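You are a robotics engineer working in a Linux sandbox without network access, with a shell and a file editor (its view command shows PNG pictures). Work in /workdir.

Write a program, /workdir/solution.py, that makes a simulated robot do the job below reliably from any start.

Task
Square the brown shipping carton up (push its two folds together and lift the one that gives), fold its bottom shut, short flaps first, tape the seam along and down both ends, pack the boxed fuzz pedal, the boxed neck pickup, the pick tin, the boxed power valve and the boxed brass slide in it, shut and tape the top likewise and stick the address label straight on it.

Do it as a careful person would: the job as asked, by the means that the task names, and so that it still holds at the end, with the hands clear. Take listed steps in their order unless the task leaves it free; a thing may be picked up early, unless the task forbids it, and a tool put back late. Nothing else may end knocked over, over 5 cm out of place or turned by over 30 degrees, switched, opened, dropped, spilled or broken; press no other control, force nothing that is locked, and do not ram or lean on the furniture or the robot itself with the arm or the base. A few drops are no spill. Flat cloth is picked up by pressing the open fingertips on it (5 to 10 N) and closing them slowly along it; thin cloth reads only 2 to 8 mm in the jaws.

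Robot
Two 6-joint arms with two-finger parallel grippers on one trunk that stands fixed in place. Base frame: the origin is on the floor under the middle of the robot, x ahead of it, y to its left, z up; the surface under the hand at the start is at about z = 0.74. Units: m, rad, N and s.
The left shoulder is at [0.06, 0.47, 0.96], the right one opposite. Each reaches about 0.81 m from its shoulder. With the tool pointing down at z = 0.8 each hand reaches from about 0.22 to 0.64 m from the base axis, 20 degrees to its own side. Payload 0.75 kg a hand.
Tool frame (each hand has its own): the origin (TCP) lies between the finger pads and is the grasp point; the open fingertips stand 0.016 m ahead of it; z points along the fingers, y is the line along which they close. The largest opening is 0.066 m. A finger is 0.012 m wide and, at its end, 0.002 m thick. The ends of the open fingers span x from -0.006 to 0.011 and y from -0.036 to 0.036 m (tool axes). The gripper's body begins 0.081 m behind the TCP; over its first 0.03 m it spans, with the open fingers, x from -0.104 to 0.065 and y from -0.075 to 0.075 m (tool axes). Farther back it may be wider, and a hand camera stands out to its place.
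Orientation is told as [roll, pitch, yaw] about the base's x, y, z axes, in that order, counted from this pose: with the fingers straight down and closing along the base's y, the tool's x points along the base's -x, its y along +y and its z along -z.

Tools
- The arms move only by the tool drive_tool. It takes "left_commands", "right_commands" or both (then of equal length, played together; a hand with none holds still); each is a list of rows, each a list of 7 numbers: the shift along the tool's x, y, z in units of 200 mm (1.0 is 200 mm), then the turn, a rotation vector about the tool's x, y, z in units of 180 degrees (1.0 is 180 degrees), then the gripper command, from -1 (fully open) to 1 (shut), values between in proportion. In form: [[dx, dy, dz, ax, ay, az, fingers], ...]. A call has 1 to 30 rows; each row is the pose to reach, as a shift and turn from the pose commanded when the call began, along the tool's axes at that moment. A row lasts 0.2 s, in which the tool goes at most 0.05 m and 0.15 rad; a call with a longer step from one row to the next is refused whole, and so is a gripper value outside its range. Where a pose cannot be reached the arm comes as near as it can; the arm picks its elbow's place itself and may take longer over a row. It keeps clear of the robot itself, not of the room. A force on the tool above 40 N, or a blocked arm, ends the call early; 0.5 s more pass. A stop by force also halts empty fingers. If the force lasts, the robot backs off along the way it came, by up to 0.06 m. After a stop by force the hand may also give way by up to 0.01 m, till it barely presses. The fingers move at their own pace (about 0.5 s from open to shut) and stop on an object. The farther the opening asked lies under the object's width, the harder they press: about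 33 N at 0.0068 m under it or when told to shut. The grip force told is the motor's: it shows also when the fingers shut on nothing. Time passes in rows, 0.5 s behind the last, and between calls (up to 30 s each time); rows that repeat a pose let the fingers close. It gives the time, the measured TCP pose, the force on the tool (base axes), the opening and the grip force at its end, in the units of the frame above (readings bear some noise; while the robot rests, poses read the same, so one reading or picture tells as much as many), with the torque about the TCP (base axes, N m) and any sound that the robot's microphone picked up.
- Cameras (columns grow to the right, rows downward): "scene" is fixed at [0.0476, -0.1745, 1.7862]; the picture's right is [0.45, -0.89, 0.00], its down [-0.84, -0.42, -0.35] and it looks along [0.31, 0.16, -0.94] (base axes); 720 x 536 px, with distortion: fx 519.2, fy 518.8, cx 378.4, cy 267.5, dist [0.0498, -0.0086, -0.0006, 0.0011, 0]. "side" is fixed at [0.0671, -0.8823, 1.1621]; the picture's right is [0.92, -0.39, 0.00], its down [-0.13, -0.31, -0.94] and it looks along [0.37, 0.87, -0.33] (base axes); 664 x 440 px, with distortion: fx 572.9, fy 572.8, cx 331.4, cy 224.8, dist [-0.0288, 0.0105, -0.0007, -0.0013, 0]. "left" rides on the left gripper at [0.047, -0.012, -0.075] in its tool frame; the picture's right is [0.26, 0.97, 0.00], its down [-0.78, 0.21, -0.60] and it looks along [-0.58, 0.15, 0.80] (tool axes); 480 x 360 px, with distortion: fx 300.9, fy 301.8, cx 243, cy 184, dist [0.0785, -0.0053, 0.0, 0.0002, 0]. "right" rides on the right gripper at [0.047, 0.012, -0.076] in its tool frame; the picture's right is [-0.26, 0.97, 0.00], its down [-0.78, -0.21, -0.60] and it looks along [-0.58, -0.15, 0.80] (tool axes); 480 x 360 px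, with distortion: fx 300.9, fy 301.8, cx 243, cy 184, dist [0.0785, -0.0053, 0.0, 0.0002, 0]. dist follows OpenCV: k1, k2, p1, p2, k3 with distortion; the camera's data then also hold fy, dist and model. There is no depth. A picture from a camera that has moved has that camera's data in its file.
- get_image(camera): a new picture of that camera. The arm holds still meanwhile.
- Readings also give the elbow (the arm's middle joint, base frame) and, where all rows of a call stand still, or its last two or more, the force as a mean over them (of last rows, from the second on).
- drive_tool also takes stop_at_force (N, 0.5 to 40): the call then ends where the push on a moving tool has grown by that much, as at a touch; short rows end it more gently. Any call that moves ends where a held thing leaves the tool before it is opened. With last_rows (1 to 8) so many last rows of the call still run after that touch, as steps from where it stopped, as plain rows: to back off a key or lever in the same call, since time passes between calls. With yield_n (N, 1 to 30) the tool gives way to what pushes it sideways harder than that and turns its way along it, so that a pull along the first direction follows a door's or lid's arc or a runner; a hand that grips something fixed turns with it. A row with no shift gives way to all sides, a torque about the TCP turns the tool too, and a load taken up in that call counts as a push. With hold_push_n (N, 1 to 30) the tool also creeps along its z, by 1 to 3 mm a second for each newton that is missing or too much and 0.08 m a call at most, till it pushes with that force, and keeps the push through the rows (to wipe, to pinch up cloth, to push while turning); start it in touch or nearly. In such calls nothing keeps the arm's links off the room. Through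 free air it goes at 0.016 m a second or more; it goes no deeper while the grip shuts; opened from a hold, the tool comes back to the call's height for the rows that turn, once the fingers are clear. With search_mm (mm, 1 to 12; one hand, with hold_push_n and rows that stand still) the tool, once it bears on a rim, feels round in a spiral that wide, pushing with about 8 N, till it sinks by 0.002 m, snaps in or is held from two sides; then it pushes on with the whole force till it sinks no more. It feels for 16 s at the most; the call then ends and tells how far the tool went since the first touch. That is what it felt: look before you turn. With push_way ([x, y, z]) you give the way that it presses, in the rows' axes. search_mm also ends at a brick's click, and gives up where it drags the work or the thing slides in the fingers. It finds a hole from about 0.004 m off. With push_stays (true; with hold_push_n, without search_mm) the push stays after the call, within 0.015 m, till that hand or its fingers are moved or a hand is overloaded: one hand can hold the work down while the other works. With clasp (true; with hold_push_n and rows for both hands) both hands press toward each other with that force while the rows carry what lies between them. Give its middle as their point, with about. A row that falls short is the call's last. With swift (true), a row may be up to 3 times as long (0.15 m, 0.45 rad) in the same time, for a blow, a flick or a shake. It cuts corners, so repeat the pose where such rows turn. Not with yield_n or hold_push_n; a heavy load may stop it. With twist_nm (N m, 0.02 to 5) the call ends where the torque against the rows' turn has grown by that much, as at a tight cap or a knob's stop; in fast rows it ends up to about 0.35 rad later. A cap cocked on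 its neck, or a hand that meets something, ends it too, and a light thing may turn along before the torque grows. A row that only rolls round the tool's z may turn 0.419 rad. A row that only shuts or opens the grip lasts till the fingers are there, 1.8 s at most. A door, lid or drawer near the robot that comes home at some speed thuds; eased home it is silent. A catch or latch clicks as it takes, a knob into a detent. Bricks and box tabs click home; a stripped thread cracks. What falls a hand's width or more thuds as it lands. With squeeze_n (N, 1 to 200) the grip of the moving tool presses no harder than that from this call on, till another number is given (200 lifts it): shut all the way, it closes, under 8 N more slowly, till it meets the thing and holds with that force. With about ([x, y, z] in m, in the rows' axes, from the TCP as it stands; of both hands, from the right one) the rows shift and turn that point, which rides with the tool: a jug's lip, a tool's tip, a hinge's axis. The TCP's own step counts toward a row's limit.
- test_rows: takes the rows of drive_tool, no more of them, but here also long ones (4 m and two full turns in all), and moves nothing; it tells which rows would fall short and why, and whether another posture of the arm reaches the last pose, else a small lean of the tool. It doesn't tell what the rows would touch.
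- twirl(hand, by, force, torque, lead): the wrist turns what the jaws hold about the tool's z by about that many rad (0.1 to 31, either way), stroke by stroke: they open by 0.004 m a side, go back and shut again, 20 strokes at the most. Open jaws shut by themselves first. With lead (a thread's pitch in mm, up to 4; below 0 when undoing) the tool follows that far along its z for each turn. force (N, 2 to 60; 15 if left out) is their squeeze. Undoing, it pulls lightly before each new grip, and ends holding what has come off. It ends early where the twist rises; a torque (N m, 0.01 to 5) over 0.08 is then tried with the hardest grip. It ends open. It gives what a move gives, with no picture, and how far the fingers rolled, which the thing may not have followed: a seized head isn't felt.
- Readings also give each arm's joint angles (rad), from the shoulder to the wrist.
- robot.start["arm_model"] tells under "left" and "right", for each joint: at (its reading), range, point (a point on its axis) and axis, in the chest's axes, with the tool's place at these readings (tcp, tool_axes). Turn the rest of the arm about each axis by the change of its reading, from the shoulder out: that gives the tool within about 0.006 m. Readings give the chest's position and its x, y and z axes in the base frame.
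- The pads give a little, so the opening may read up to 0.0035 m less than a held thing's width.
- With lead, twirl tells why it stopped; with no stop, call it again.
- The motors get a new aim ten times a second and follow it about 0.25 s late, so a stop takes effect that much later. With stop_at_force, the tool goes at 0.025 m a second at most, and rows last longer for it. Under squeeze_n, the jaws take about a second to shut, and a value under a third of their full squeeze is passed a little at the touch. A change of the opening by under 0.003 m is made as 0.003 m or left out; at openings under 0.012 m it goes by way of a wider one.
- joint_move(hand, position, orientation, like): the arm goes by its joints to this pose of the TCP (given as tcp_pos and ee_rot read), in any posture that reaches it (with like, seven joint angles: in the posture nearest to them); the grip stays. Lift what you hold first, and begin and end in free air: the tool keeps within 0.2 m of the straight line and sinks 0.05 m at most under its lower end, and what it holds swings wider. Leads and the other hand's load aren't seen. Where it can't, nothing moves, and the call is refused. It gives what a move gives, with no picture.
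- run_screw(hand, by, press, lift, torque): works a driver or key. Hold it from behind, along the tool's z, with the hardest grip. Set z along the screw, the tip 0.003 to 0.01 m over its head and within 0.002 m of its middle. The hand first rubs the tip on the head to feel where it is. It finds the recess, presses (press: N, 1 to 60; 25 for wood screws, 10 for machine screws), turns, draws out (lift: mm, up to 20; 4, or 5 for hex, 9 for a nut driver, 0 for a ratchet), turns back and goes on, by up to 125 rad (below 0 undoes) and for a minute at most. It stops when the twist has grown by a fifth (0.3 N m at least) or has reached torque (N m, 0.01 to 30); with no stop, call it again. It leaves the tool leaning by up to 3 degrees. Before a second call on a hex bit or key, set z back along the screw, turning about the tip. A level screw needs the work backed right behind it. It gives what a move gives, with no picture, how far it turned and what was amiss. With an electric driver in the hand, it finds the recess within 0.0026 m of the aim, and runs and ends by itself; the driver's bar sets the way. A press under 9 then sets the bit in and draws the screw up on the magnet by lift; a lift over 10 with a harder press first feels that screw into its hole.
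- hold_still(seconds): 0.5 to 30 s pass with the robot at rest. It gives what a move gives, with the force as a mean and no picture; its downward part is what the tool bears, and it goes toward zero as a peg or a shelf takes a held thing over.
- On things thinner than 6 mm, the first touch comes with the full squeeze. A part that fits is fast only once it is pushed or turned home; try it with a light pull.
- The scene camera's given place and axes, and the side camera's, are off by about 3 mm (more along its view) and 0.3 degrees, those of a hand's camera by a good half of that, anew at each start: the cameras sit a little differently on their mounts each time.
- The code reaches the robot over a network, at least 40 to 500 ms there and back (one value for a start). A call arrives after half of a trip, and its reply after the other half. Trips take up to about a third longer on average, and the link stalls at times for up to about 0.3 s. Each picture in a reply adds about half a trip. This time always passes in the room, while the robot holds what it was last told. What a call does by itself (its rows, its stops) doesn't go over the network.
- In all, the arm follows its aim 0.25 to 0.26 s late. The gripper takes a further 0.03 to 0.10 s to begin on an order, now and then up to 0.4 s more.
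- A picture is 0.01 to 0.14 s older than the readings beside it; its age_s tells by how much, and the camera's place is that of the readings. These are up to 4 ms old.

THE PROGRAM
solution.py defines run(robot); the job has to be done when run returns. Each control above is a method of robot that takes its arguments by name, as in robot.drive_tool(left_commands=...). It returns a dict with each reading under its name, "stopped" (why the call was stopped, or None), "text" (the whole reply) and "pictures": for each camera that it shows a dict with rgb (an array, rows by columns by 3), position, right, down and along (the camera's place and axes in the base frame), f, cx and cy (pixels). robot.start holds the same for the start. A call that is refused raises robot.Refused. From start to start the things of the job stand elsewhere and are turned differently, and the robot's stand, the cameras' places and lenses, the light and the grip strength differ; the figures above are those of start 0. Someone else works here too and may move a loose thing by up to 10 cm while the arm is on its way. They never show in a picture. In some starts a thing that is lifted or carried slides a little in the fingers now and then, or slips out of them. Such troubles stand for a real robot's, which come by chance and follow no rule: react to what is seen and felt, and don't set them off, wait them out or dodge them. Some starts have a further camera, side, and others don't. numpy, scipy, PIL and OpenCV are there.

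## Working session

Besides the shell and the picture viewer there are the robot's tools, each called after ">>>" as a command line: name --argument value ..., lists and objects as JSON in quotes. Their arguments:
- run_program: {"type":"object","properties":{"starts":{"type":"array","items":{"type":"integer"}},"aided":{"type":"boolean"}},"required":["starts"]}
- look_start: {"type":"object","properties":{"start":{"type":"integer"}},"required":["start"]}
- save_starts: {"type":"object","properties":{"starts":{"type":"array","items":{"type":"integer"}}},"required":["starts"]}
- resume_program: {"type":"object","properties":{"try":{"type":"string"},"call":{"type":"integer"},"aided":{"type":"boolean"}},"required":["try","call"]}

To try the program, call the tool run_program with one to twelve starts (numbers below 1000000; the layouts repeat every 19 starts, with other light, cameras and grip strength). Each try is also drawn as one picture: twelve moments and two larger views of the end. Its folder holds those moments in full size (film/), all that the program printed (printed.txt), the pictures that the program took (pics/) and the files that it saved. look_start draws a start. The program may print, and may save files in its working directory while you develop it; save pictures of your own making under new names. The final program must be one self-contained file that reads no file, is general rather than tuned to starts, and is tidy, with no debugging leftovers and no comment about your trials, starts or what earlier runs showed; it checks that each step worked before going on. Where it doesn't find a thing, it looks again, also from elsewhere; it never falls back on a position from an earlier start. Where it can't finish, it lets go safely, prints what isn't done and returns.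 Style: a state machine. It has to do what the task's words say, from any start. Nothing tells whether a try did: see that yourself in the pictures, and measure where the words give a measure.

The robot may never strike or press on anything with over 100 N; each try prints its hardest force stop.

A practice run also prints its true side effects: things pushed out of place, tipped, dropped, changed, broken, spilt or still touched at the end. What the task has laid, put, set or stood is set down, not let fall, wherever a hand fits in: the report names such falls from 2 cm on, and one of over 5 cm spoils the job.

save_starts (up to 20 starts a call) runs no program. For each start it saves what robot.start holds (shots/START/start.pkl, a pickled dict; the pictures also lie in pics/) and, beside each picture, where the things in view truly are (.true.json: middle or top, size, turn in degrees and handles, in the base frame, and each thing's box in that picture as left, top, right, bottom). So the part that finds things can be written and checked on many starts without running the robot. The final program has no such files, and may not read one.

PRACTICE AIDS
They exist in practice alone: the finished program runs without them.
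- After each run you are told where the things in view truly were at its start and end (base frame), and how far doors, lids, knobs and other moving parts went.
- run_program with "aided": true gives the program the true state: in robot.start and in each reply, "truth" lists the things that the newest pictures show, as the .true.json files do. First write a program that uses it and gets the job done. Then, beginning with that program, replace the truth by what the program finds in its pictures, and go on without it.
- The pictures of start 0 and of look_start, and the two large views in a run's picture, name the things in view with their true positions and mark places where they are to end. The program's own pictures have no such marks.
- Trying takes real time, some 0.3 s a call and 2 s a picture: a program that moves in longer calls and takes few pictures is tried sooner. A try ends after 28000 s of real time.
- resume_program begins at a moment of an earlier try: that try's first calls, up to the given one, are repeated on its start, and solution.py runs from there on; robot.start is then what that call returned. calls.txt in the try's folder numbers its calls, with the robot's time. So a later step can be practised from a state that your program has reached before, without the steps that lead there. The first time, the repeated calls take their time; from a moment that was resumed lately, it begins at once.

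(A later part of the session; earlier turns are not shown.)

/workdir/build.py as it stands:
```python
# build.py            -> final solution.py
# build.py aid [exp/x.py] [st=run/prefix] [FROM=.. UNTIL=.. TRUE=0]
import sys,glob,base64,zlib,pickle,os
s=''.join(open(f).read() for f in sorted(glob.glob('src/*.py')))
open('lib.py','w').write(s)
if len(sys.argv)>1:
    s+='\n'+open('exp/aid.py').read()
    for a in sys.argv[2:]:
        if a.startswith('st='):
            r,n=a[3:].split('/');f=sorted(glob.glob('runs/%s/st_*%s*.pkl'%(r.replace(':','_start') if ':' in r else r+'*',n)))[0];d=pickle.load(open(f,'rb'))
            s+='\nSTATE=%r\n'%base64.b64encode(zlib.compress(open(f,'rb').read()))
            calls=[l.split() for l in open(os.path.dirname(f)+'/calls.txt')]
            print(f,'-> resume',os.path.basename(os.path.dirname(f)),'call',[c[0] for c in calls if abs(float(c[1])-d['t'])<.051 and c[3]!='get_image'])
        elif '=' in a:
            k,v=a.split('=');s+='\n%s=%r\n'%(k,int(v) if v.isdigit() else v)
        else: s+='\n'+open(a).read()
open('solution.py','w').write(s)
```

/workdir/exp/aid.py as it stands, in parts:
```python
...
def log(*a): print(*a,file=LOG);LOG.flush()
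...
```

```bash
cd /workdir && cat src/c_view.py src/d_calib.py src/e_things.py src/f1_edges.py
```

```text
# ---------------------------------------------------------------- cameras

class View:
    """A picture with its camera's calibrated pose."""

    def __init__(self, picture, camera, body):
        self.camera = camera
        self.rgb = np.ascontiguousarray(picture["rgb"])
        self.focal = vec(picture["f"], picture.get("fy", picture["f"]))
        self.centre = vec(picture["cx"], picture["cy"])
        self.dist = np.array(picture.get("dist", np.zeros(5)), float)
        self.given = camera_pose(picture)
        if camera in SIDES:
            arm = body.arms[camera]
            self.on_tool, self.opening = arm.camera, arm.opening
            self.q = arm.solve(self.given @ inv(arm.camera), arm.q)[0]
        self.place(body)

    def place(self, body):
        if self.camera in SIDES:
            arm = body.arms[self.camera]
            self.pose = arm.forward(self.q + arm.offset) @ self.on_tool @ arm.mount
        else:
            self.pose = self.given @ body.scene_fix if self.camera == "scene" else self.given

    def project(self, points):
        local = apply(inv(self.pose), points)
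        depth = np.maximum(local[..., 2], 1e-3)
        x, y = np.clip(local[..., 0] / depth, -2, 2), np.clip(local[..., 1] / depth, -2, 2)
        k1, k2, p1, p2, _ = self.dist
        r = x * x + y * y
        scale = 1 + k1 * r + k2 * r * r
        bent = np.stack([x * scale + 2 * p1 * x * y + p2 * (r + 2 * x * x),
                         y * scale + p1 * (r + 2 * y * y) + 2 * p2 * x * y], -1)
        return bent * self.focal + self.centre

    def local_rays(self, pixels):
        plain = ((np.asarray(pixels, float) - self.centre) / self.focal).reshape(-1, 1, 2)
        plain = cv2.undistortPoints(plain, np.eye(3), self.dist).reshape(-1, 2)
        return unit(np.c_[plain, np.ones(len(plain))])

    def on_level(self, pixels, height):
        rays = self.local_rays(pixels) @ self.pose[:3, :3].T
        return self.pose[:3, 3] + rays * (height - self.pose[2, 3]) / rays[:, 2:]

    def inside(self, pixels, margin=2):
        size = np.array(self.rgb.shape[1::-1])
        return ((pixels >= margin) & (pixels <= size - 1 - margin)).all(-1)

    def free(self):
        """Mask of the pixels that the hand's own fingers leave free."""
        mask = np.full(self.rgb.shape[:2], 255, np.uint8)
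        if self.camera in SIDES:
            to_base = self.pose @ inv(self.on_tool)
            for sign in (1, -1):
                outline = [(x, sign * (self.opening / 2 + y), z)
                           for z, xs, ys in ((0.017, (-0.005, 0.01), (-0.001, 0.004)),
                                             (-0.01, (-0.013, 0.018), (0, 0.012)),
                                             (-0.05, (-0.026, 0.03), (0.002, 0.025)))
                           for x in xs for y in ys]
                hull = cv2.convexHull(self.project(apply(to_base, outline)).astype(np.int32))
                cv2.fillConvexPoly(mask, hull, 0)
            mask = cv2.erode(mask, np.ones((11, 11), np.uint8))
        return mask

    def tints(self):
        """Red and blue against green, and with less weight green against the picture's light parts (logarithms)."""
        red, green, blue = cv2.split(np.log(cv2.GaussianBlur(self.rgb, (3, 3), 0).astype(np.float32) + 8))
        return np.dstack([red - green, blue - green, (green - np.percentile(green, 85)) / 4])

    def shows(self, points):
        return self.inside(self.project(points)) & (self.sample(points, self.free()) > 0)

    def sample(self, points, image=None):
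        """The picture's values at a grid of points."""
        pixels = self.project(points).astype(np.float32)
        return cv2.remap(self.rgb if image is None else image, pixels[..., 0], pixels[..., 1], cv2.INTER_LINEAR)


def level_grid(xs, ys, height):
    x, y = np.meshgrid(xs, ys, indexing="ij")
    return np.stack([x, y, np.full_like(x, height)], -1)


# ---------------------------------------------------------------- calibration

def features(view):
    """SIFT rays and descriptors, of the picture itself and of its view from straight above."""
    grey = cv2.createCLAHE(2.0, (4, 4)).apply(cv2.cvtColor(view.rgb, cv2.COLOR_RGB2GRAY))
    sift = cv2.SIFT_create(700, contrastThreshold=0.025, enable_precise_upscale=True)
    grid = level_grid(np.arange(0.15, 0.85, 0.0012), np.arange(-0.65, 0.7, 0.0012), TABLE + 0.03)
    mask = cv2.erode(view.sample(grid, view.free()), np.ones((5, 5), np.uint8))
    found = []
    for image, free, rectified in ((grey, view.free(), False), (view.sample(grid, grey), mask, True)):
        keys, descriptors = sift.detectAndCompute(image, free)
        if len(keys) < 2:
            found.append((np.zeros((0, 3)), np.zeros((0, 128), np.float32)))
            continue
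        pixels = np.array([key.pt for key in keys])
        if rectified:
            pixels = view.project(grid[0, 0] + 0.0012 * np.c_[pixels[:, ::-1], np.zeros(len(keys))])
        found.append((view.local_rays(pixels), np.sqrt(descriptors / descriptors.sum(1, keepdims=True))))
    return found


def crossing(origin_a, ray_a, origin_b, ray_b):
    """Where two rays pass each other, how far they miss, and their lengths up to there."""
    normal, base = np.cross(ray_a, ray_b), origin_b - origin_a
    square = np.maximum((normal ** 2).sum(-1), 1e-6)
    far_a = (np.cross(base, ray_b) * normal).sum(-1) / square
    far_b = (np.cross(base, ray_a) * normal).sum(-1) / square
    point = (origin_a + ray_a * far_a[:, None] + origin_b + ray_b * far_b[:, None]) / 2
    return point, (base * normal).sum(-1) / np.sqrt(square), far_a, far_b


def match_views(views):
    """Pairs of rays from two views that show the same spot of the bench."""
    found = [features(view) for view in views]
    pairs = []
    for (i, a), (j, b) in itertools.combinations(enumerate(views), 2):
        for (rays_a, desc_a), (rays_b, desc_b) in zip(found[i], found[j]):
            if min(len(rays_a), len(rays_b)) < 2:
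                continue
            distance = np.sqrt(np.maximum(2 - 2 * desc_a @ desc_b.T, 0))
            two = np.partition(distance, 1, axis=1)[:, :2]
            best = distance.argmin(1)
            keep = (two[:, 0] < 0.82 * two[:, 1]) & (distance.argmin(0)[best] == np.arange(len(best)))
            ra, rb = rays_a[keep], rays_b[best[keep]]
            wa, wb = ra @ a.pose[:3, :3].T, rb @ b.pose[:3, :3].T
            point, miss, far_a, far_b = crossing(a.pose[:3, 3], wa, b.pose[:3, 3], wb)
            good = ((np.abs(miss) < 0.06) & (np.minimum(far_a, far_b) > 0.1) & ((wa * wb).sum(1) < 0.99)
                    & (np.abs(point - (0.5, 0, 0.85)) < (0.4, 0.8, 0.22)).all(1))
            pairs += [(i, j, *u, *v) for u, v in zip(ra[good][:40], rb[good][:40])]
    return np.array(pairs).reshape(-1, 8)


def nudge(values):
    return frame(values[:3], rot(values[3:]))


def calibrate(body, views):
    """Finds the joints' zero errors and the cameras' mounting errors from overlapping pictures."""
    pairs = match_views(views)
    if len(pairs) < 100:
        raise Unseen("the cameras do not see the bench")
    first, second = pairs[:, 0].astype(int), pairs[:, 1].astype(int)
    per_arm = [1.8 * DEG] * 6 + [0.0012] * 3 + [0.2 * DEG] * 3
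    spread = np.array(per_arm * 2 + [0.0025, 0.0025, 0.004] + [0.3 * DEG] * 3)

    def misses(scaled):
        values = scaled * spread
        for arm, own in zip(body.arms.values(), (values[:12], values[12:24])):
            arm.offset, arm.mount = own[:6], nudge(own[6:])
        body.scene_fix = nudge(values[24:])
        for view in views:
            view.place(body)
        poses = np.array([view.pose for view in views])
        a, b = poses[first], poses[second]
        _, miss, far_a, far_b = crossing(a[:, :3, 3], np.einsum("nij,nj->ni", a[:, :3, :3], pairs[:, 2:5]),
                                         b[:, :3, 3], np.einsum("nij,nj->ni", b[:, :3, :3], pairs[:, 5:]))
        return miss / np.hypot(np.clip(far_a, 0.2, 0.6), np.clip(far_b, 0.2, 0.6))

    before = {side: arm.offset.copy() for side, arm in body.arms.items()}
    scaled = np.zeros(len(spread))
    for scale in (0.03, 0.015, 0.008, 0.004, 0.003, 0.003):
        weight = 0.35 / scale / np.sqrt(1 + (misses(scaled) / scale) ** 4)
        scaled = least_squares(lambda s: np.r_[weight * misses(s), s], scaled, max_nfev=3, diff_step=1e-4).x
    agreed = np.abs(misses(scaled)) < 0.006
    for side, arm in body.arms.items():
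        arm.aim_q = arm.aim_q + arm.offset - before[side]
    cameras = np.array([view.camera for view in views])
    if min((agreed & ((cameras[first] == side) | (cameras[second] == side))).sum() for side in SIDES) < 200:
        raise Unseen("the cameras do not agree")


# ---------------------------------------------------------------- the things of the job
# A carton's frame has x across it (away from the robot), y along its seam (to the left) and z up.
# It lies on the bench under the middle of a lying carton, and at the rim of a standing one.
# Stances: lying as an open "tube" (flat at rack 0), "bottom" up, on its "side" with the bottom shut, "top" up.
# Rack is the angle between the walls; flaps tells how far the near, the far and the short ones are folded in (degrees).

UPRIGHT, CREASED, SHUT = (0, 0, 0), (46, 48, 88), (90, 90, 90)
Carton = collections.namedtuple("Carton", "stance pose rack flaps", defaults=(90, UPRIGHT))
Good = collections.namedtuple("Good", "pose size")

LONG, WIDE, DEEP = 0.102, 0.072, 0.051      # half sizes, to the middle of the board
FLAP, BOARD = 0.07, 0.002
LEVELS = {"tube": TABLE, "bottom": TABLE + 2 * DEEP + FLAP, "side": TABLE, "top": TABLE + BOARD + 2 * DEEP}
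GOODS = {"pickup": (0.092, 0.044, 0.030), "slide": (0.070, 0.030, 0.030), "pedal": (0.105, 0.054, 0.048),
         "valve": (0.088, 0.036, 0.036), "tin": (0.062, 0.046, 0.020)}
# Where each of the goods goes in the carton: across, along, and on which other one.
PACKING = {"pickup": (-0.026, 0.040, None), "slide": (-0.024, -0.050, None), "pedal": (0.031, 0.025, None),
           "valve": (-0.028, 0.040, "pickup"), "tin": (0.028, 0.025, "pedal")}
# Colours as View.tints tells them, less the bench's.
TINTS = {"pickup": (-0.26, 0.48, -0.2), "slide": (-0.01, 0.68, -0.16), "pedal": (0.55, 0.27, -0.14),
         "valve": (-0.1, -0.46, 0), "tin": (-0.52, 0.17, -0.08), "tray": (-0.18, 0.35, -0.12),
         "lead": (-0.42, 0.68, -0.1), "mat": (-0.18, 0.36, 0), "bench": (0, 0, 0)}
TRAY_FLOOR = TABLE + 0.004
LABEL, FEEDER_TOP = (0.09, 0.06), 0.815
LABEL_PLACE = flat_frame(-0.036, 0, 0.001, -90 * DEG)       # on the near top flap, as the card at the bench shows it
GUN_HEIGHT = 0.029                                          # of the middle of the lying tape gun
HANDLE = 0.022                                              # its handle's thickness
TWIST = 11.7                                                # the roller's give for each unit that the jaws are forced open
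ROLLER, ROLLER_RADIUS = vec(0.1415, -0.049, 0), 0.012       # in its frame, x to its nose


# ---------------------------------------------------------------- fitting shapes to the edges in pictures
# A shape is a list of solids, each a frame, a convex outline in its xy plane, and half its height.

TURNS = 12      # directions in which edges are told apart
Found = collections.namedtuple("Found", "score quality thing shifts")


def block(pose, half):
    return pose, np.array([(1, 1), (-1, 1), (-1, -1), (1, -1)]) * half[:2], half[2]


def disc(pose, radius, half_height):
    around = np.arange(20) * np.pi / 10
    return pose, radius * np.c_[np.cos(around), np.sin(around)], half_height


def edges_of(solids, spacing):
    """Points along the edges of a shape, and the way that the edge runs at each."""
    starts, ends = [], []
    for pose, outline, half in solids:
        upper, lower = (apply(pose, np.c_[outline, np.full(len(outline), z)]) for z in (half, -half))
        uprights = 4 if len(outline) == 4 else 0
        starts += [upper, lower, upper[:uprights]]
        ends += [np.roll(upper, 1, 0), np.roll(lower, 1, 0), lower[:uprights]]
    starts, spans = np.vstack(starts), np.vstack(ends) - np.vstack(starts)
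    counts = (np.linalg.norm(spans, axis=1) / spacing + 0.47).astype(int)
    edge = np.repeat(np.arange(len(counts)), counts)
    share = (np.arange(len(edge)) - (np.cumsum(counts) - counts)[edge] + 0.5) / counts[edge]
    return starts[edge] + spans[edge] * share[:, None], unit(spans[edge])


def unhidden(points, solids, origin):
    """Which points can be seen from a place, past the solids."""
    seen = np.ones(len(points), bool)
    for pose, outline, half in solids:
        sides = unit((outline - np.roll(outline, 1, 0))[:, ::-1] * (1, -1))
        normals = np.vstack([np.c_[sides, np.zeros(len(sides))], Z, -Z]) @ pose[:3, :3].T
        room = np.r_[(sides * outline).sum(1), half, half] - 0.0001 - normals @ (origin - pose[:3, 3])
        closing = (points - origin) @ normals.T + 1e-12
        crossed = room / closing
        seen &= np.where(closing < 0, crossed, 0).max(1) > np.where(closing > 0, crossed, 1).min(1).clip(None, 1)
    return seen


class Eye:
    """A view, with how much each pixel looks like an edge that runs in each direction."""

    def __init__(self, view):
        self.view, self.origin = view, view.pose[:3, 3]
        shades = np.log(view.rgb.astype(np.float32) + 25)
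        shades += shades - shades.mean(2, keepdims=True)
        u, v = np.meshgrid(np.arange(-8, 9), np.arange(-8, 9))
        maps = []
        for turn in np.arange(TURNS) * np.pi / TURNS:
            along, across = u * np.cos(turn) + v * np.sin(turn), v * np.cos(turn) - u * np.sin(turn)
            kernel = across * np.exp(-(along / 3.3) ** 2 / 2 - (across / 0.85) ** 2 / 2)
            maps.append(np.linalg.norm(cv2.filter2D(shades, -1, kernel / np.abs(kernel).sum()), axis=2))
        maps = np.dstack(maps)
        maps = (maps / (0.005 + cv2.GaussianBlur(maps.mean(2), (0, 0), 7))[..., None]) ** 2
        maps /= maps + 3.5
        self.maps = (maps - cv2.blur(maps, (29, 29)) / 2 - 0.08) * (view.free() > 0)[..., None]
        self.blurred = cv2.GaussianBlur(self.maps, (0, 0), 2.5)

    def trace(self, points, ways):
        """The pixels of points on edges, and the edges' normals and directions in the picture."""
        pixels = self.view.project(points)
        run = self.view.project(points + ways * 0.002) - pixels + 1e-9
        turn = np.rint(np.arctan2(run[..., 1], run[..., 0]) * TURNS / np.pi).astype(int) % TURNS
        return pixels, unit(run[..., ::-1] * (1, -1)), turn

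    def edginess(self, pixels, turn, blurred=False):
        rows, columns, _ = self.maps.shape
        u, v = (np.rint(pixels[..., k]).astype(int).clip(0, size - 1) for k, size in enumerate((columns, rows)))
        return (self.blurred if blurred else self.maps)[v, u, turn] * self.view.inside(pixels)


def match(eyes, shape, thing, spacing, shifts):
    """How well the pictures bear out a thing's edges: in all (score), and for each point in view (quality)."""
    solids, found = shape(thing), []
    points, ways = edges_of(solids, spacing)
    for eye, shift in zip(eyes, shifts):
        seen = unhidden(points, solids, eye.origin)
        pixels, normals, turn = eye.trace(points[seen], ways[seen])
        found += [v for v in np.max([eye.edginess(pixels + shift + normals * t, turn) for t in (-1, 0, 1)], 0) if v]
    return Found(sum(found) - 0.24 * len(found), sum(found) / max(len(found), len(points) / 6), thing, shifts)


def search(eyes, solids, spacing, about, reach, turn, count):
    """The likeliest few ways to slide a shape by up to a reach and turn it about a point, with their scores."""
    step = min(6 * norm(eye.origin - about) / eye.view.focal[0] for eye in eyes)
    radius = np.linalg.norm((edges_of(solids, spacing)[0] - about)[:, :2], axis=1).mean()
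    slides = level_grid(*[step * np.arange(-(reach // step), reach // step + 1)] * 2, 0)
    turns = np.linspace(-turn, turn, 2 * int(turn * radius / step / 1.3 + 0.5) + 1) * (turn * radius > step * 0.65)
    scores = np.zeros((len(turns), *slides.shape[:2]))
    for score, angle in zip(scores, turns):
        moved = [(turned(pose, Z * angle, about), *rest) for pose, *rest in solids]
        points, ways = edges_of(moved, spacing)
        for eye in eyes:
            seen = unhidden(points, moved, eye.origin)
            pixels = eye.view.project(points[seen] + slides[:, :, None])
            score += eye.edginess(pixels, eye.trace(points[seen], ways[seen])[2], True).sum(-1)
    return [(scores[k, i, j], shifted(turned(np.eye(4), Z * turns[k], about), slides[i, j]))
            for k, i, j in peaks(scores, 5, count)]


def peaks(values, size, count):
    found = np.argwhere(values == maximum_filter(values, size))
    return sorted(map(tuple, found), key=lambda index: -values[index])[:count]


def fit(eyes, shape, vary, spread, spacing):
    """Draws the thing vary(values) onto the edges near it; each picture may be off by a few pixels as a whole."""
    count, spread = len(spread), np.r_[spread, [1.5] * 2 * len(eyes)]
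    scaled, steps = np.zeros(len(spread)), np.linspace(-2.4, 2.4, 17)
    for reach in (4, 4, 3, 3, 2, 2, 1.5, 1.5, 1.5):
        values = scaled * spread
        solids = shape(vary(values[:count]))
        points, ways = edges_of(solids, spacing)
        varied = np.array([edges_of(shape(vary((values + by)[:count])), spacing)[0] for by in np.diag(spread / 100)[:count]])
        firmness, pull = np.eye(len(spread)), -scaled
        for k, eye in enumerate(eyes):
            seen, own = unhidden(points, solids, eye.origin), slice(count + 2 * k, count + 2 * k + 2)
            pixels, normals, turn = eye.trace(points[seen], ways[seen])
            slopes = np.zeros((len(spread), len(pixels)))
            slopes[:count] = ((eye.view.project(varied[:, seen]) - pixels) * normals).sum(-1) * 100
            slopes[own] = (normals * spread[own]).T
            across = pixels + values[own] + normals * (steps * reach)[:, None, None]
            odds = np.maximum(eye.edginess(across, turn), 0) ** 2 * np.exp(-steps ** 2 / 2)[:, None]
            weight = odds.sum(0) / (odds.sum(0) + 0.2) / (2 * reach) ** 2
            firmness += slopes * weight @ slopes.T
            pull += slopes * weight @ (steps * reach @ odds / (odds.sum(0) + 1e-9))
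        scaled = scaled + 1.4 * np.linalg.solve(firmness, pull)
    values = scaled * spread
    return match(eyes, shape, vary(values[:count]), spacing, values[count:].reshape(-1, 2))


def best_of(founds):
    return max(founds, key=lambda found: found.score)


def locate(eyes, shape, guess, spacing, reach, turn, shift=(0.02, 0.02, 1e-4), tilt=(1e-4, 1e-4, 0.15)):
    """Finds a rigid thing near a guess of its frame; shift and tilt tell how freely it may then be fitted."""
    def refine(seed):
        return fit(eyes, shape, lambda values: seed @ nudge(values), (*shift, *tilt), spacing)

    moves = search(eyes, shape(guess), 2 * spacing, guess[:3, 3], reach, turn * DEG, 5)
    return best_of(refine(move @ guess) for _, move in moves)
```

```bash
cd /workdir && cat src/f2_sight.py src/g_poses.py; cat sm.sh lg.sh vl.sh; grep -n "extract_stack" dry.py
```

```text
# ---------------------------------------------------------------- finding the things

def carton_shape(carton):
    """The walls and flaps of a carton."""
    stance, pose, rack, flaps = carton
    cos, sin = np.cos(rack * DEG), np.sin(rack * DEG)
    doubled = BOARD * abs(cos) ** 9
    depth = WIDE * sin + doubled
    if stance in ("tube", "side"):
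        pose, flaps = pose @ frame(Z * (depth + BOARD), rot(-Y * np.pi / 2)), [90 * (stance == "side")] * 3
    else:
        pose = pose @ frame(-Z * DEEP)
    solids, slant = [], vec(sin, -cos, 0)
    walls = ((vec(-depth, WIDE * cos, 0), -X, LONG, DEEP), (vec(depth, 2 * doubled - WIDE * cos, 0), X, LONG, DEEP),
             (vec(doubled, LONG, 0), np.cross(Z, slant), WIDE, DEEP - 2 * BOARD),
             (vec(-doubled, 2 * doubled - LONG, 0), np.cross(slant, Z), WIDE, DEEP - 2 * BOARD))
    for (middle, outward, half, high), angle in zip(walls, (*flaps, flaps[2])):
        wall = pose @ frame(middle, np.column_stack([np.cross(Z, outward), Z, outward]))
        solids.append(block(wall, (half + BOARD / 2, high, BOARD)))
        for end, fold in ((1, angle), (-1, 90 * (stance == "top"))):
            flap = wall @ frame(Y * end * high, rot(-X * end * fold * DEG)) @ frame(Y * end * FLAP / 2)
            solids.append(block(flap, (half - 0.0015, FLAP / 2 + 0.001, BOARD - 0.0004)))
    return solids


def tray_shape(pose):
    return [block(pose @ frame(Z * 0.006), (0.135, 0.11, 0.006))]


def gun_shape(pose):
    """The tape gun's reel with its hub, and its handle."""
    reel = pose @ frame((0.038, 0.011, 0))
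    return [disc(reel, 0.054, 0.024), disc(reel @ frame(Z * 0.023), 0.0365, 0.002),
            disc(reel @ frame(Z * 0.025), 0.013, 0.003), block(pose @ frame((-0.088, -0.018, 0)), (0.063, 0.009, 0.011))]


def nose_shape(pose):
    """The tape on its way from the reel to the roller."""
    return [gun_shape(pose)[0], block(pose @ frame(ROLLER), (0.011, 0.011, 0.024)),
            block(pose @ flat_frame(0.111, -0.017, 0, -61 * DEG), (0.04, 0.0003, 0.024))]


def good_shape(size):
    """A box with its two printed stripes, for a frame in the middle of its top."""
    length, width, height = size
    return lambda pose: [block(pose @ frame(-Z * height / 2), np.array(size) / 2)] + [
        block(pose @ frame((0, sign * (width / 2 - 0.0045), -0.001)), (length / 2 - 0.0025, width / 30, 0.0011))
        for sign in (1, -1)]


def label_shape(pose):
    return [block(pose @ frame(-Z * 0.0003), (LABEL[0] / 2, LABEL[1] / 2, 0.0003))]


def fit_carton(eyes, guess, flaps_too=False):
    def vary(values):
        x, y, yaw, rack, near, far = (*values, 0, 0)[:6]
        return Carton(guess.stance, guess.pose @ flat_frame(x, y, 0, yaw), max(guess.rack + rack, 2),
                      tuple(np.add(guess.flaps, (near, far, 0))))

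    return fit(eyes, carton_shape, vary, (0.02, 0.02, 0.15, 10, 15, 15)[:6 if flaps_too else 4], 0.012)


def find_carton(eyes, guesses):
    """Searches round each guess, and then for the angles of the flaps."""
    seeds = [(score, guess._replace(pose=move @ guess.pose)) for guess in guesses for score, move in
             search(eyes, carton_shape(guess), 0.024, guess.pose[:3, 3], 0.12, (36 if guess.rack < 10 else 20) * DEG, 3)]
    seeds = [seed for _, seed in sorted(seeds, key=lambda seed: -seed[0])[:4]]
    best = best_of(fit_carton(eyes, seed) for seed in seeds)
    if best.thing.stance in ("tube", "side") or best.thing.flaps == SHUT:
        return best
    for which in (0, 1, 2):
        tried = []
        for angle in (0, 50, 88) if which == 2 else range(-60, 56, 5):
            flaps = list(best.thing.flaps)
            flaps[which] = angle
            flaps[2] = 88 if max(flaps[:2]) > 36 else flaps[2]
            tried.append(match(eyes, carton_shape, best.thing._replace(flaps=tuple(flaps)), 0.012, best.shifts))
        best = best_of([best._replace(score=best.score + 12)] + tried)
    return fit_carton(eyes, best.thing, flaps_too=True)


def other_cartons(near, possible):
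    """For each stance that is possible, guesses at a carton that is not as it was expected."""
    for stance, flaps in possible.items():
        racks = (2, 25, 50, 75, 100) if stance == "tube" else (70, 90, 110) if stance == "bottom" else (90,)
        yield [Carton(stance, flat_frame(*near.pose[:2, 3], LEVELS[stance], yaw * DEG), rack, flaps)
               for rack in racks for yaw in (-33, 0, 33, 66)]


def bench_tint(views):
    """The bench's colour in a camera's pictures, which tells the cast of that camera and of the light."""
    grid = level_grid(np.arange(0.3, 0.6, 0.01), np.arange(-0.5, 0.6, 0.01), TABLE)
    light, tints = (np.vstack([view.sample(grid, image(view))[view.shows(grid)] for view in views])
                    for image in (lambda view: view.rgb, View.tints))
    return np.median(tints[light.sum(1) > np.median(light.sum(1))], axis=0)


def colours_at(view, bench, points):
    """For each point of a grid, the name of the thing whose colour it has."""
    apart = np.linalg.norm((view.sample(points, view.tints()) - bench)[..., None, :] - list(TINTS.values()), axis=-1)
    return np.where(view.shows(points) & (apart.min(-1) < 0.4), np.array(list(TINTS))[apart.argmin(-1)], "")


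def find_goods(eye, bench, name, middle):
    """Places where one of the goods may lie, on either of its long faces: by its colour, and then by its edges."""
    length, width, height = GOODS[name]
    grid = level_grid(*(np.arange(-0.16, 0.16, 0.004) + at for at in middle[:2]), TRAY_FLOOR + height)
    likeness = cv2.GaussianBlur((colours_at(eye.view, bench, grid) == name).astype(float), (0, 0), width / 0.01)
    spots = [grid[spot] for spot in peaks(likeness, 9, 6) if likeness[spot] > 0.05]
    for spot, size in itertools.product(spots, (GOODS[name], (length, height, width))):
        found = locate([eye], good_shape(size), frame((*spot[:2], TRAY_FLOOR + size[2])), 0.005, 0.045, 90,
                       (0.02, 0.02, 0.004))
        top = apply(found.thing, level_grid(*(np.linspace(-0.45, 0.45, 9) * side for side in size[:2]), 0))
        colours = colours_at(eye.view, bench, top)
        if (colours == name).mean() >= max(0.07, *((colours == other).mean() for other in GOODS)):
            quality = found.quality - 0.04 * (size != GOODS[name])
            yield Found(quality, quality, Good(found.thing, size), found.shifts)


def sure(name, least, *founds):
    """The best of some finds, if the pictures bear it out well enough."""
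    if not founds or best_of(founds).quality < least:
        raise Unseen(f"the {name} is not to be seen")
    return best_of(founds).thing


class Sight:
    """Finds the things of the job in fresh pictures."""

    def __init__(self, body):
        self.body, self.bench, self.eyes = body, None, []

    def look(self, *cameras):
        self.eyes = [Eye(self.body.look(camera)) for camera in cameras]
        return self.eyes

    def station(self, views, aside):
        """The tray on the left and the tape gun to the right of the carton, in the pictures of a look round."""
        def eyes_on(pose):
            around = apply(pose, level_grid(*[np.linspace(-0.2, 0.2, 9)] * 2, 0))
            return [Eye(view) for view in views[:1] + sorted(views[1:], key=lambda view: view.shows(around).sum())[-3:]]

        self.bench = bench_tint([view for view in views if view.camera == "left"])
        guess = frame(vec(0.41, 0.32, TABLE) + aside)
        tray = sure("tray", 0.38, locate(eyes_on(guess), tray_shape, guess, 0.012, 0.16, 8))
        guess = shifted(tray, vec(0, -0.57, GUN_HEIGHT) + aside)
        return tray, sure("tape gun", 0.33, locate(eyes_on(guess), gun_shape, guess, 0.008, 0.12, 24))

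    def carton(self, expected, possible):
        founds = [find_carton(self.look("scene", *SIDES), [expected])]
        if founds[0].quality < 0.42:
            founds += [find_carton(self.eyes, guesses) for guesses in other_cartons(expected, possible)]
        return sure("carton", 0.33, *founds)

    def check_unmoved(self, carton):
        """Makes sure that the carton is still where it was seen."""
        def shape(pose):
            return carton_shape(carton._replace(pose=pose))

        eyes = self.look("scene")
        here, best = (locate(eyes, shape, carton.pose, 0.012, *room) for room in ((0, 0), (0.12, 20)))
        distance, angle = gap(best.thing, carton.pose)
        if best.quality > max(0.28, here.quality + 0.12) or best.quality > 0.36 and (distance > 0.02 or angle > 9 * DEG):
            raise Trouble("the carton has been moved")

    def tape_on(self, carton):
        """Whether the last pictures show tape along the seam and over its left end."""
        seam = [(0, y, 0.003) for y in np.linspace(-0.09, 0.09, 10)] + [(0, LONG + 0.003, z) for z in (-0.012, -0.03)]
        points = apply(carton.pose, np.array(seam)[:, None] + np.outer((-0.055, -0.008, 0.008, 0.055), X))
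        orange = np.full(len(seam), np.nan)
        for eye in self.eyes:
            seen = eye.view.shows(points).all(1) & unhidden(points[:, 1], carton_shape(carton), eye.origin)
            contrast = eye.view.sample(points, eye.view.tints()) @ (1, -1, 0) @ (-0.5, 0.5, 0.5, -0.5)
            orange[seen] = np.fmax(orange, contrast)[seen]
        return (orange < 0.12).sum() < 2

    def gun(self, guess):
        rough = sure("tape gun", 0.33, locate(self.look("scene", "right"), gun_shape, guess, 0.008, 0.12, 24))
        return sure("tape gun", 0.38, locate(self.eyes[1:], gun_shape, rough, 0.008, 0.012, 15, (0.02, 0.02, 0.004)))

    def roller(self, stand, gun):
        """How much farther to the side of the seam the roller hangs than the gun's supposed pose tells."""
        eyes = self.look("left")
        shut = locate(eyes, lambda pose: carton_shape(Carton("top", pose, 90, SHUT)), stand, 0.006, 0.014, 0,
                      (0.008, 0.004, 0.002), (1e-4, 1e-4, 0.03))
        nose = locate(eyes, nose_shape, gun, 0.004, 0.026, 0, (0.005, 0.005, 0.012), (0.03, 0.03, 0.03))
        seam = apply(shut.thing, -Y * 0.09) - apply(stand, -Y * 0.09)
        return (apply(nose.thing, ROLLER) - apply(gun, ROLLER) - seam) @ stand[:3, 0] if nose.quality > 0.28 else 0.0

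    def good(self, name, middle):
        return sure(name, 0.4, *find_goods(self.look("left")[0], self.bench, name, middle))

    def good_close_by(self, name, good):
        found = locate(self.look("left"), good_shape(good.size), good.pose, 0.005, 0.025, 12, (0.02, 0.02, 0.004))
        return good._replace(pose=sure(name, 0.38, found))

    def good_inside(self, name, stand):
        """Whether the colour of one of the goods shows in the open carton."""
        inside = apply(stand, level_grid(np.arange(-0.06, 0.06, 0.003), np.arange(-0.09, 0.09, 0.003), -0.05))
        return (colours_at(self.body.look("left"), self.bench, inside) == name).mean() > 0.015

    def label(self, guess, reach):
        found = locate(self.look("right"), label_shape, guess, 0.004, reach, 12, (0.02, 0.02, 0.006))
        return sure("label", 0.5, found)

    def held_label(self, guess):
        found = locate(self.look("scene", "left"), label_shape, guess, 0.005, 0.03, 20, (0.01, 0.01, 0.008), [0.15] * 3)
        return sure("label", 0.42, found)

    def label_on(self, place):
        """Whether the last pictures show the label straight at its place."""
        found = locate(self.eyes, label_shape, place, 0.005, 0.03, 25)
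        return found.quality > 0.42 and gap(found.thing, place)[1] < 10 * DEG


# ---------------------------------------------------------------- hand poses, in the frames of the things

def leaning(toward, lean, closing, point=(0, 0, 0)):
    """A hand with its fingertips at a point and its wrist leaning by some degrees toward a side."""
    return tool(np.array(point, float), -Z * np.cos(lean * DEG) - toward * np.sin(lean * DEG), closing, TIP)


def touching(hand, normal):
    """Moves a hand off a face so far that the rim of its fingertips just touches."""
    return shifted(hand, normal * (np.abs(normal @ hand[:3, :3]) @ (0.006, 0.002, 0)))


def flap_point(hinge, outward, angle, radius, lift=0.0):
    """A point on the outer face of a flap that is folded in by some degrees, and the normal there."""
    cos, sin = np.cos(angle * DEG), np.sin(angle * DEG)
    normal = outward * cos + Z * sin
    return hinge + radius * (Z * cos - outward * sin) + normal * (BOARD + lift), normal


def at_fold(y, z, lean, opening=0.0):
    """A hand whose right fingertip is at a fold of the flat carton."""
    hand = leaning(Y, lean, Y, (0, y, z))
    return shifted(hand, hand[:3, 1] * opening / 2)


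def on_short_flap(angle, lift=0.0):
    """The right hand on the right short flap."""
    point, normal = flap_point(vec(0.02, -LONG, -0.004), -Y, angle, 0.056 - angle / 7500, lift)
    return touching(leaning(-Y, 35, X, point), normal)


def spanning(angle, lift=0.0):
    """The open left hand with one finger on the left short flap; once that is flat, the other meets the right one."""
    point, _ = flap_point(vec(-0.02, LONG, -0.004), Y, angle, np.interp(angle, (60, 98), (0.058, 0.068)), lift)
    toward = vec(-15, np.interp(angle, (0, 90), (22, 2)), 0)
    hand = leaning(unit(toward), norm(toward), Y, point + Z * 0.001)
    return shifted(hand, -hand[:3, 1] * OPENING / 2)


def on_long_flap(sign, angle, lift=0.0):
    """The right hand on the far (1) or near (-1) long flap."""
    taper = max(0, 0.012 * np.sin((18 - angle) * DEG))
    point, normal = flap_point(vec(sign * WIDE, -0.04, 0), sign * X, angle, 0.058 - max(0, angle) / 15000, lift + taper)
    return touching(leaning(-Y, 38, X, point), normal)


def inside_long_flap(sign, angle, lift=0.0):
    """The left (1) or right (-1) hand on the inner face of the far or near long flap."""
    point, normal = flap_point(sign * WIDE * X, sign * X, angle, 0.058, -2 * BOARD - lift)
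    return touching(leaning(sign * Y, 33, -sign * X, point), -normal)


def at_corners(carton, diagonal, wide=0.0, back=0.0):
    """Both hands, 0.04 m open, round two opposite upright edges of a standing carton."""
    hands = []
    for sign in (1, -1):
        out = sign * unit(diagonal * carton[:3, 0] + carton[:3, 1])
        corner = apply(carton, (sign * diagonal * (WIDE + BOARD), sign * (LONG + BOARD), -0.022))
        hand = leaning(unit(out / 2 + sign * Y), 25, diagonal * sign * np.cross(Z, out), corner + out * (wide - 0.015))
        hands.append(hand @ frame((0, 0, -back)))
    return hands


def prongs(point, roll, tilt, out):
    """Both hands with their open fingertips on the carton's ends."""
    hands = []
    for sign in (1, -1):
        hand = touching(leaning(sign * Y, 90 - tilt, sign * X, point + sign * Y * (LONG + BOARD + out)), sign * Y)
        hands.append(turned(hand, Y * roll * DEG, point))
    return hands


GUN_GRIP = leaning(X, 4, -Y, (-0.047, -0.018, -0.023))


def gun_on_nose(share):
    """The tape gun on its way from lying flat (0) to standing on its roller (1), so that it cannot droop."""
    axes = rot(-Z * 18 * DEG * share ** 2) @ rot(Y * 45 * DEG * share ** 0.8) @ rot(X * 74 * DEG * share ** 1.2)
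    rim = ROLLER - Z * GUN_HEIGHT
    return frame(rim - axes @ rim + Z * (ROLLER_RADIUS - 0.003) * norm(axes[2, :2]), axes)


def taping(roller, y, z, pitch, cant=0.0):
    """The right hand with the gun's roller in the plane of the seam and its nose pitched down."""
    nose = -Z * np.sin(pitch * DEG) - Y * np.cos(pitch * DEG)
    axes = rot(Y * cant * DEG) @ np.column_stack([nose, np.cross(-X, nose), -X])
    return frame(vec(0, y, z) - axes @ roller, axes) @ GUN_GRIP


def on_good(name):
    """The left hand round one of the goods; near the carton's ends it leans toward the middle."""
    along = PACKING[name][1]
    return leaning(-np.sign(along) * Y, (abs(along) - 0.025) / 0.11 / DEG, np.sign(along) * X, (0, 0, -0.015))


def at_label(y, z, pitch, opening=0.0):
    """The right hand from the side at the label's free end, its lower fingertip at y and z."""
    hand = tool(vec(-0.034, y, z), vec(-0.05, np.cos(pitch * DEG), -np.sin(pitch * DEG)), Z, TIP)
    return shifted(hand, hand[:3, 1] * opening / 2)


def on_label(along, lift=0.0):
    """The left hand's fingertips on the label."""
    toward = vec(-0.6, 0.8, 0)
    return touching(leaning(toward, 30, np.cross(toward, Z), (along, 0, lift)), Z)


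def under_label(angle, opening):
    """The right hand with the label's edge on its lower finger, the label tipped about its other edge."""
    edge = vec(1 - 2 * np.cos(angle * DEG), 2 * np.sin(angle * DEG)) * LABEL[1] / 2
    return at_label(*(edge + 0.016 * vec(np.cos(42 * DEG), -np.sin(42 * DEG))), 42, opening)
for d in runs/$1*; do echo "## $d"; grep -h "^==\|  carton\|heldgun\|TROUBLE\|TOO\|MOVED" $d/log.txt | grep -v "== inspect" | sed -e "s/{'name.*'centre'//" -e "s/'size.*'yaw'//" -e "s/'foot_top.*}//" -e 's/ off.*//' -e 's/  */ /g' -e 's/0\.\([0-9]\)/.\1/g' -e 's/\. / /g' -e 's/ carton//' -e 's/\[ *-*0 -*0 -*0 -*0\.\]//' -e 's/\[0 0 0 0\]//'| awk '/^==/{printf "\n%s:",$2;next}{printf "%s",$0}' | tail -n ${2:-40} | cut -c1-230 | paste -sd'|' ; done
# lg.sh run:start state occurrence [from to]
awk -v s="$2" -v n="${3:-1}" '/^==/{on=0; if($2==s && ++c==n) on=1} on' runs/${1/:/_start}/log.txt | sed -e 's/  */ /g' -e 's/0\.\([0-9]\)/.\1/g' -e 's/\[ /[/g' -e 's/ \]/]/g' -e 's/^ //' -e 's/the commanded pose.*//' | cut -d' ' -f1,3- | sed -n "${4:-1},${5:-999}p" | cut -c1-150
sed -e 's/  */ /g' -e 's/\([^0-9]\)0\./\1./g' -e 's/ \(back\|front\|left\|right\)B=\(89\|90\)//g' -e 's/ \(back\|right\)W=[0-9]*//g' -e 's/\[ /[/g' -e 's/^ *[0-9]* [0-9.]* //' runs/${1/:/_start}/log.txt | cut -c1-140 | sed -n "${2:-1},${3:-999}p"
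67:            fr=[x for x in traceback.extract_stack() if x.filename=='solution.py' and x.name not in('f','play','line','both','swing','settle','fingers','move','roll','lay','lower','press','hover')][-1]
97:                    if abs(q[4])<.3 and not any(x.name=='swing' for x in traceback.extract_stack()): s.note((k[0],'q4'),abs(q[4])/DEG/1e3)
```

```bash
cd /workdir && export OMP_NUM_THREADS=1 && sed -i "s/'press','hover')/'press','hover','call')/" exp/aid.py dry.py && cat > sm.sh <<'E'
# sm.sh RUN : compact summary of each try
for d in runs/$1*; do echo "## $d"; grep -h "^==\|^  \*\|TROUBLE\|TOO\|MOVED" $d/log.txt | grep -v "== inspect" | grep -v "check_unmoved None" | sed -e 's/  */ /g' -e 's/0\.\([0-9]\)/.\1/g' -e 's/\[ /[/g' -e 's/ \]/]/g' -e 's/ \*carton//' -e 's/\[0 0 0\]//' -e "s/[(']//g" | awk '/^==/{printf "\n%s@%d:",$2,$3;next}{printf "%s",$0}' | tail -n ${2:-60} | cut -c1-260 | paste -sd'|' ; done
E
python3 build.py aid && (timeout 280 python3 dry.py 2 13 8 2>&1 | tail -40 | cut -c1-220)
```

```text
start 2 [0.38  0.222] dry ok: 729 s, 368 calls
    fold hands 3@1442
    set_upright l-cam-slide 6@1376
    stow_goodT l-rail-wall1 2@1705; l-finger-wall0 5@1713; l-slack- 0@1714; l-d405-wall7 6@1714; l-finger-wall3 2@1705; l-finger-wall4 3@1713; l-finger-wall1 4@1713; l-rail-wall4 5@1705
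    foldT hands 3@1442
    take_labelT r-finger-feeder -0@1743
    stick_labelT hands 1@1777
start 13 [0.43  0.222] dry ok: 729 s, 368 calls
    fold hands 3@1442
    tape r-slack- 18@1511
    stow_goodT l-rail-wall1 2@1705; l-finger-wall0 5@1713; l-slack- 1@1703; l-d405-wall7 6@1714; l-finger-wall3 2@1705; l-finger-wall4 3@1713; l-finger-wall1 4@1713; l-rail-wall4 5@1705
    foldT hands 3@1442
    tapeT r-slack- 18@1511
    take_labelT r-finger-feeder -0@1743
    stick_labelT hands 1@1777
start 8 [0.43  0.422] dry ok: 735 s, 365 calls
    fold r-slack- 0@1437; hands 3@1442
    set_upright r-rail-gun 4@1371; r-cam-gun 1@1377
    stow_goodT l-rail-wall1 2@1705; l-finger-wall0 5@1713; l-finger-wall3 2@1705; l-finger-wall4 3@1713; l-finger-wall1 4@1713; l-rail-wall4 5@1705
    foldT hands 3@1442
    take_labelT r-finger-feeder -0@1743
    stick_labelT hands 1@1777
1371 body.both(hands(core), speed=0.03, pushes=squeeze(core, 2))
1376 body.both(hands(tipped(1), lift=-0.002), speed=0.04, pushes=squeeze(goal, 6))
1377 body.both(hands(tipped(1), 0.02), speed=0.05, free=True)
1437 move(right=[shifted(behind, Z * 0.045 - Y * 0.07), shifted(behind, Z * 0.045)], free=True)
1442 move(right=[on_long_flap(sign, angle) for angle in np.linspace(start, end, 4)], speed=0.06
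1511 body.line(right=way[0] @ frame((0, 0, -0.07)), openings=dict(right=0.04), free=True)
1703 body.line(left=shifted(hand, Z * 0.065), holding=True, free=True)
1705 short = body.lower(arm, hand, holding=True)
1713 body.fingers(arm, min(OPENING, width + 0.01), rows=4)
1714 body.line(left=[shifted(hand, Z * 0.065), above], speed=0.1)
1743 body.line(right=label @ under_label(0, 0.036), speed=0.03)
1777 body.line(right=shifted(hand, Z * 0.007), rows=4, openings=dict(right=[0.016]))
```

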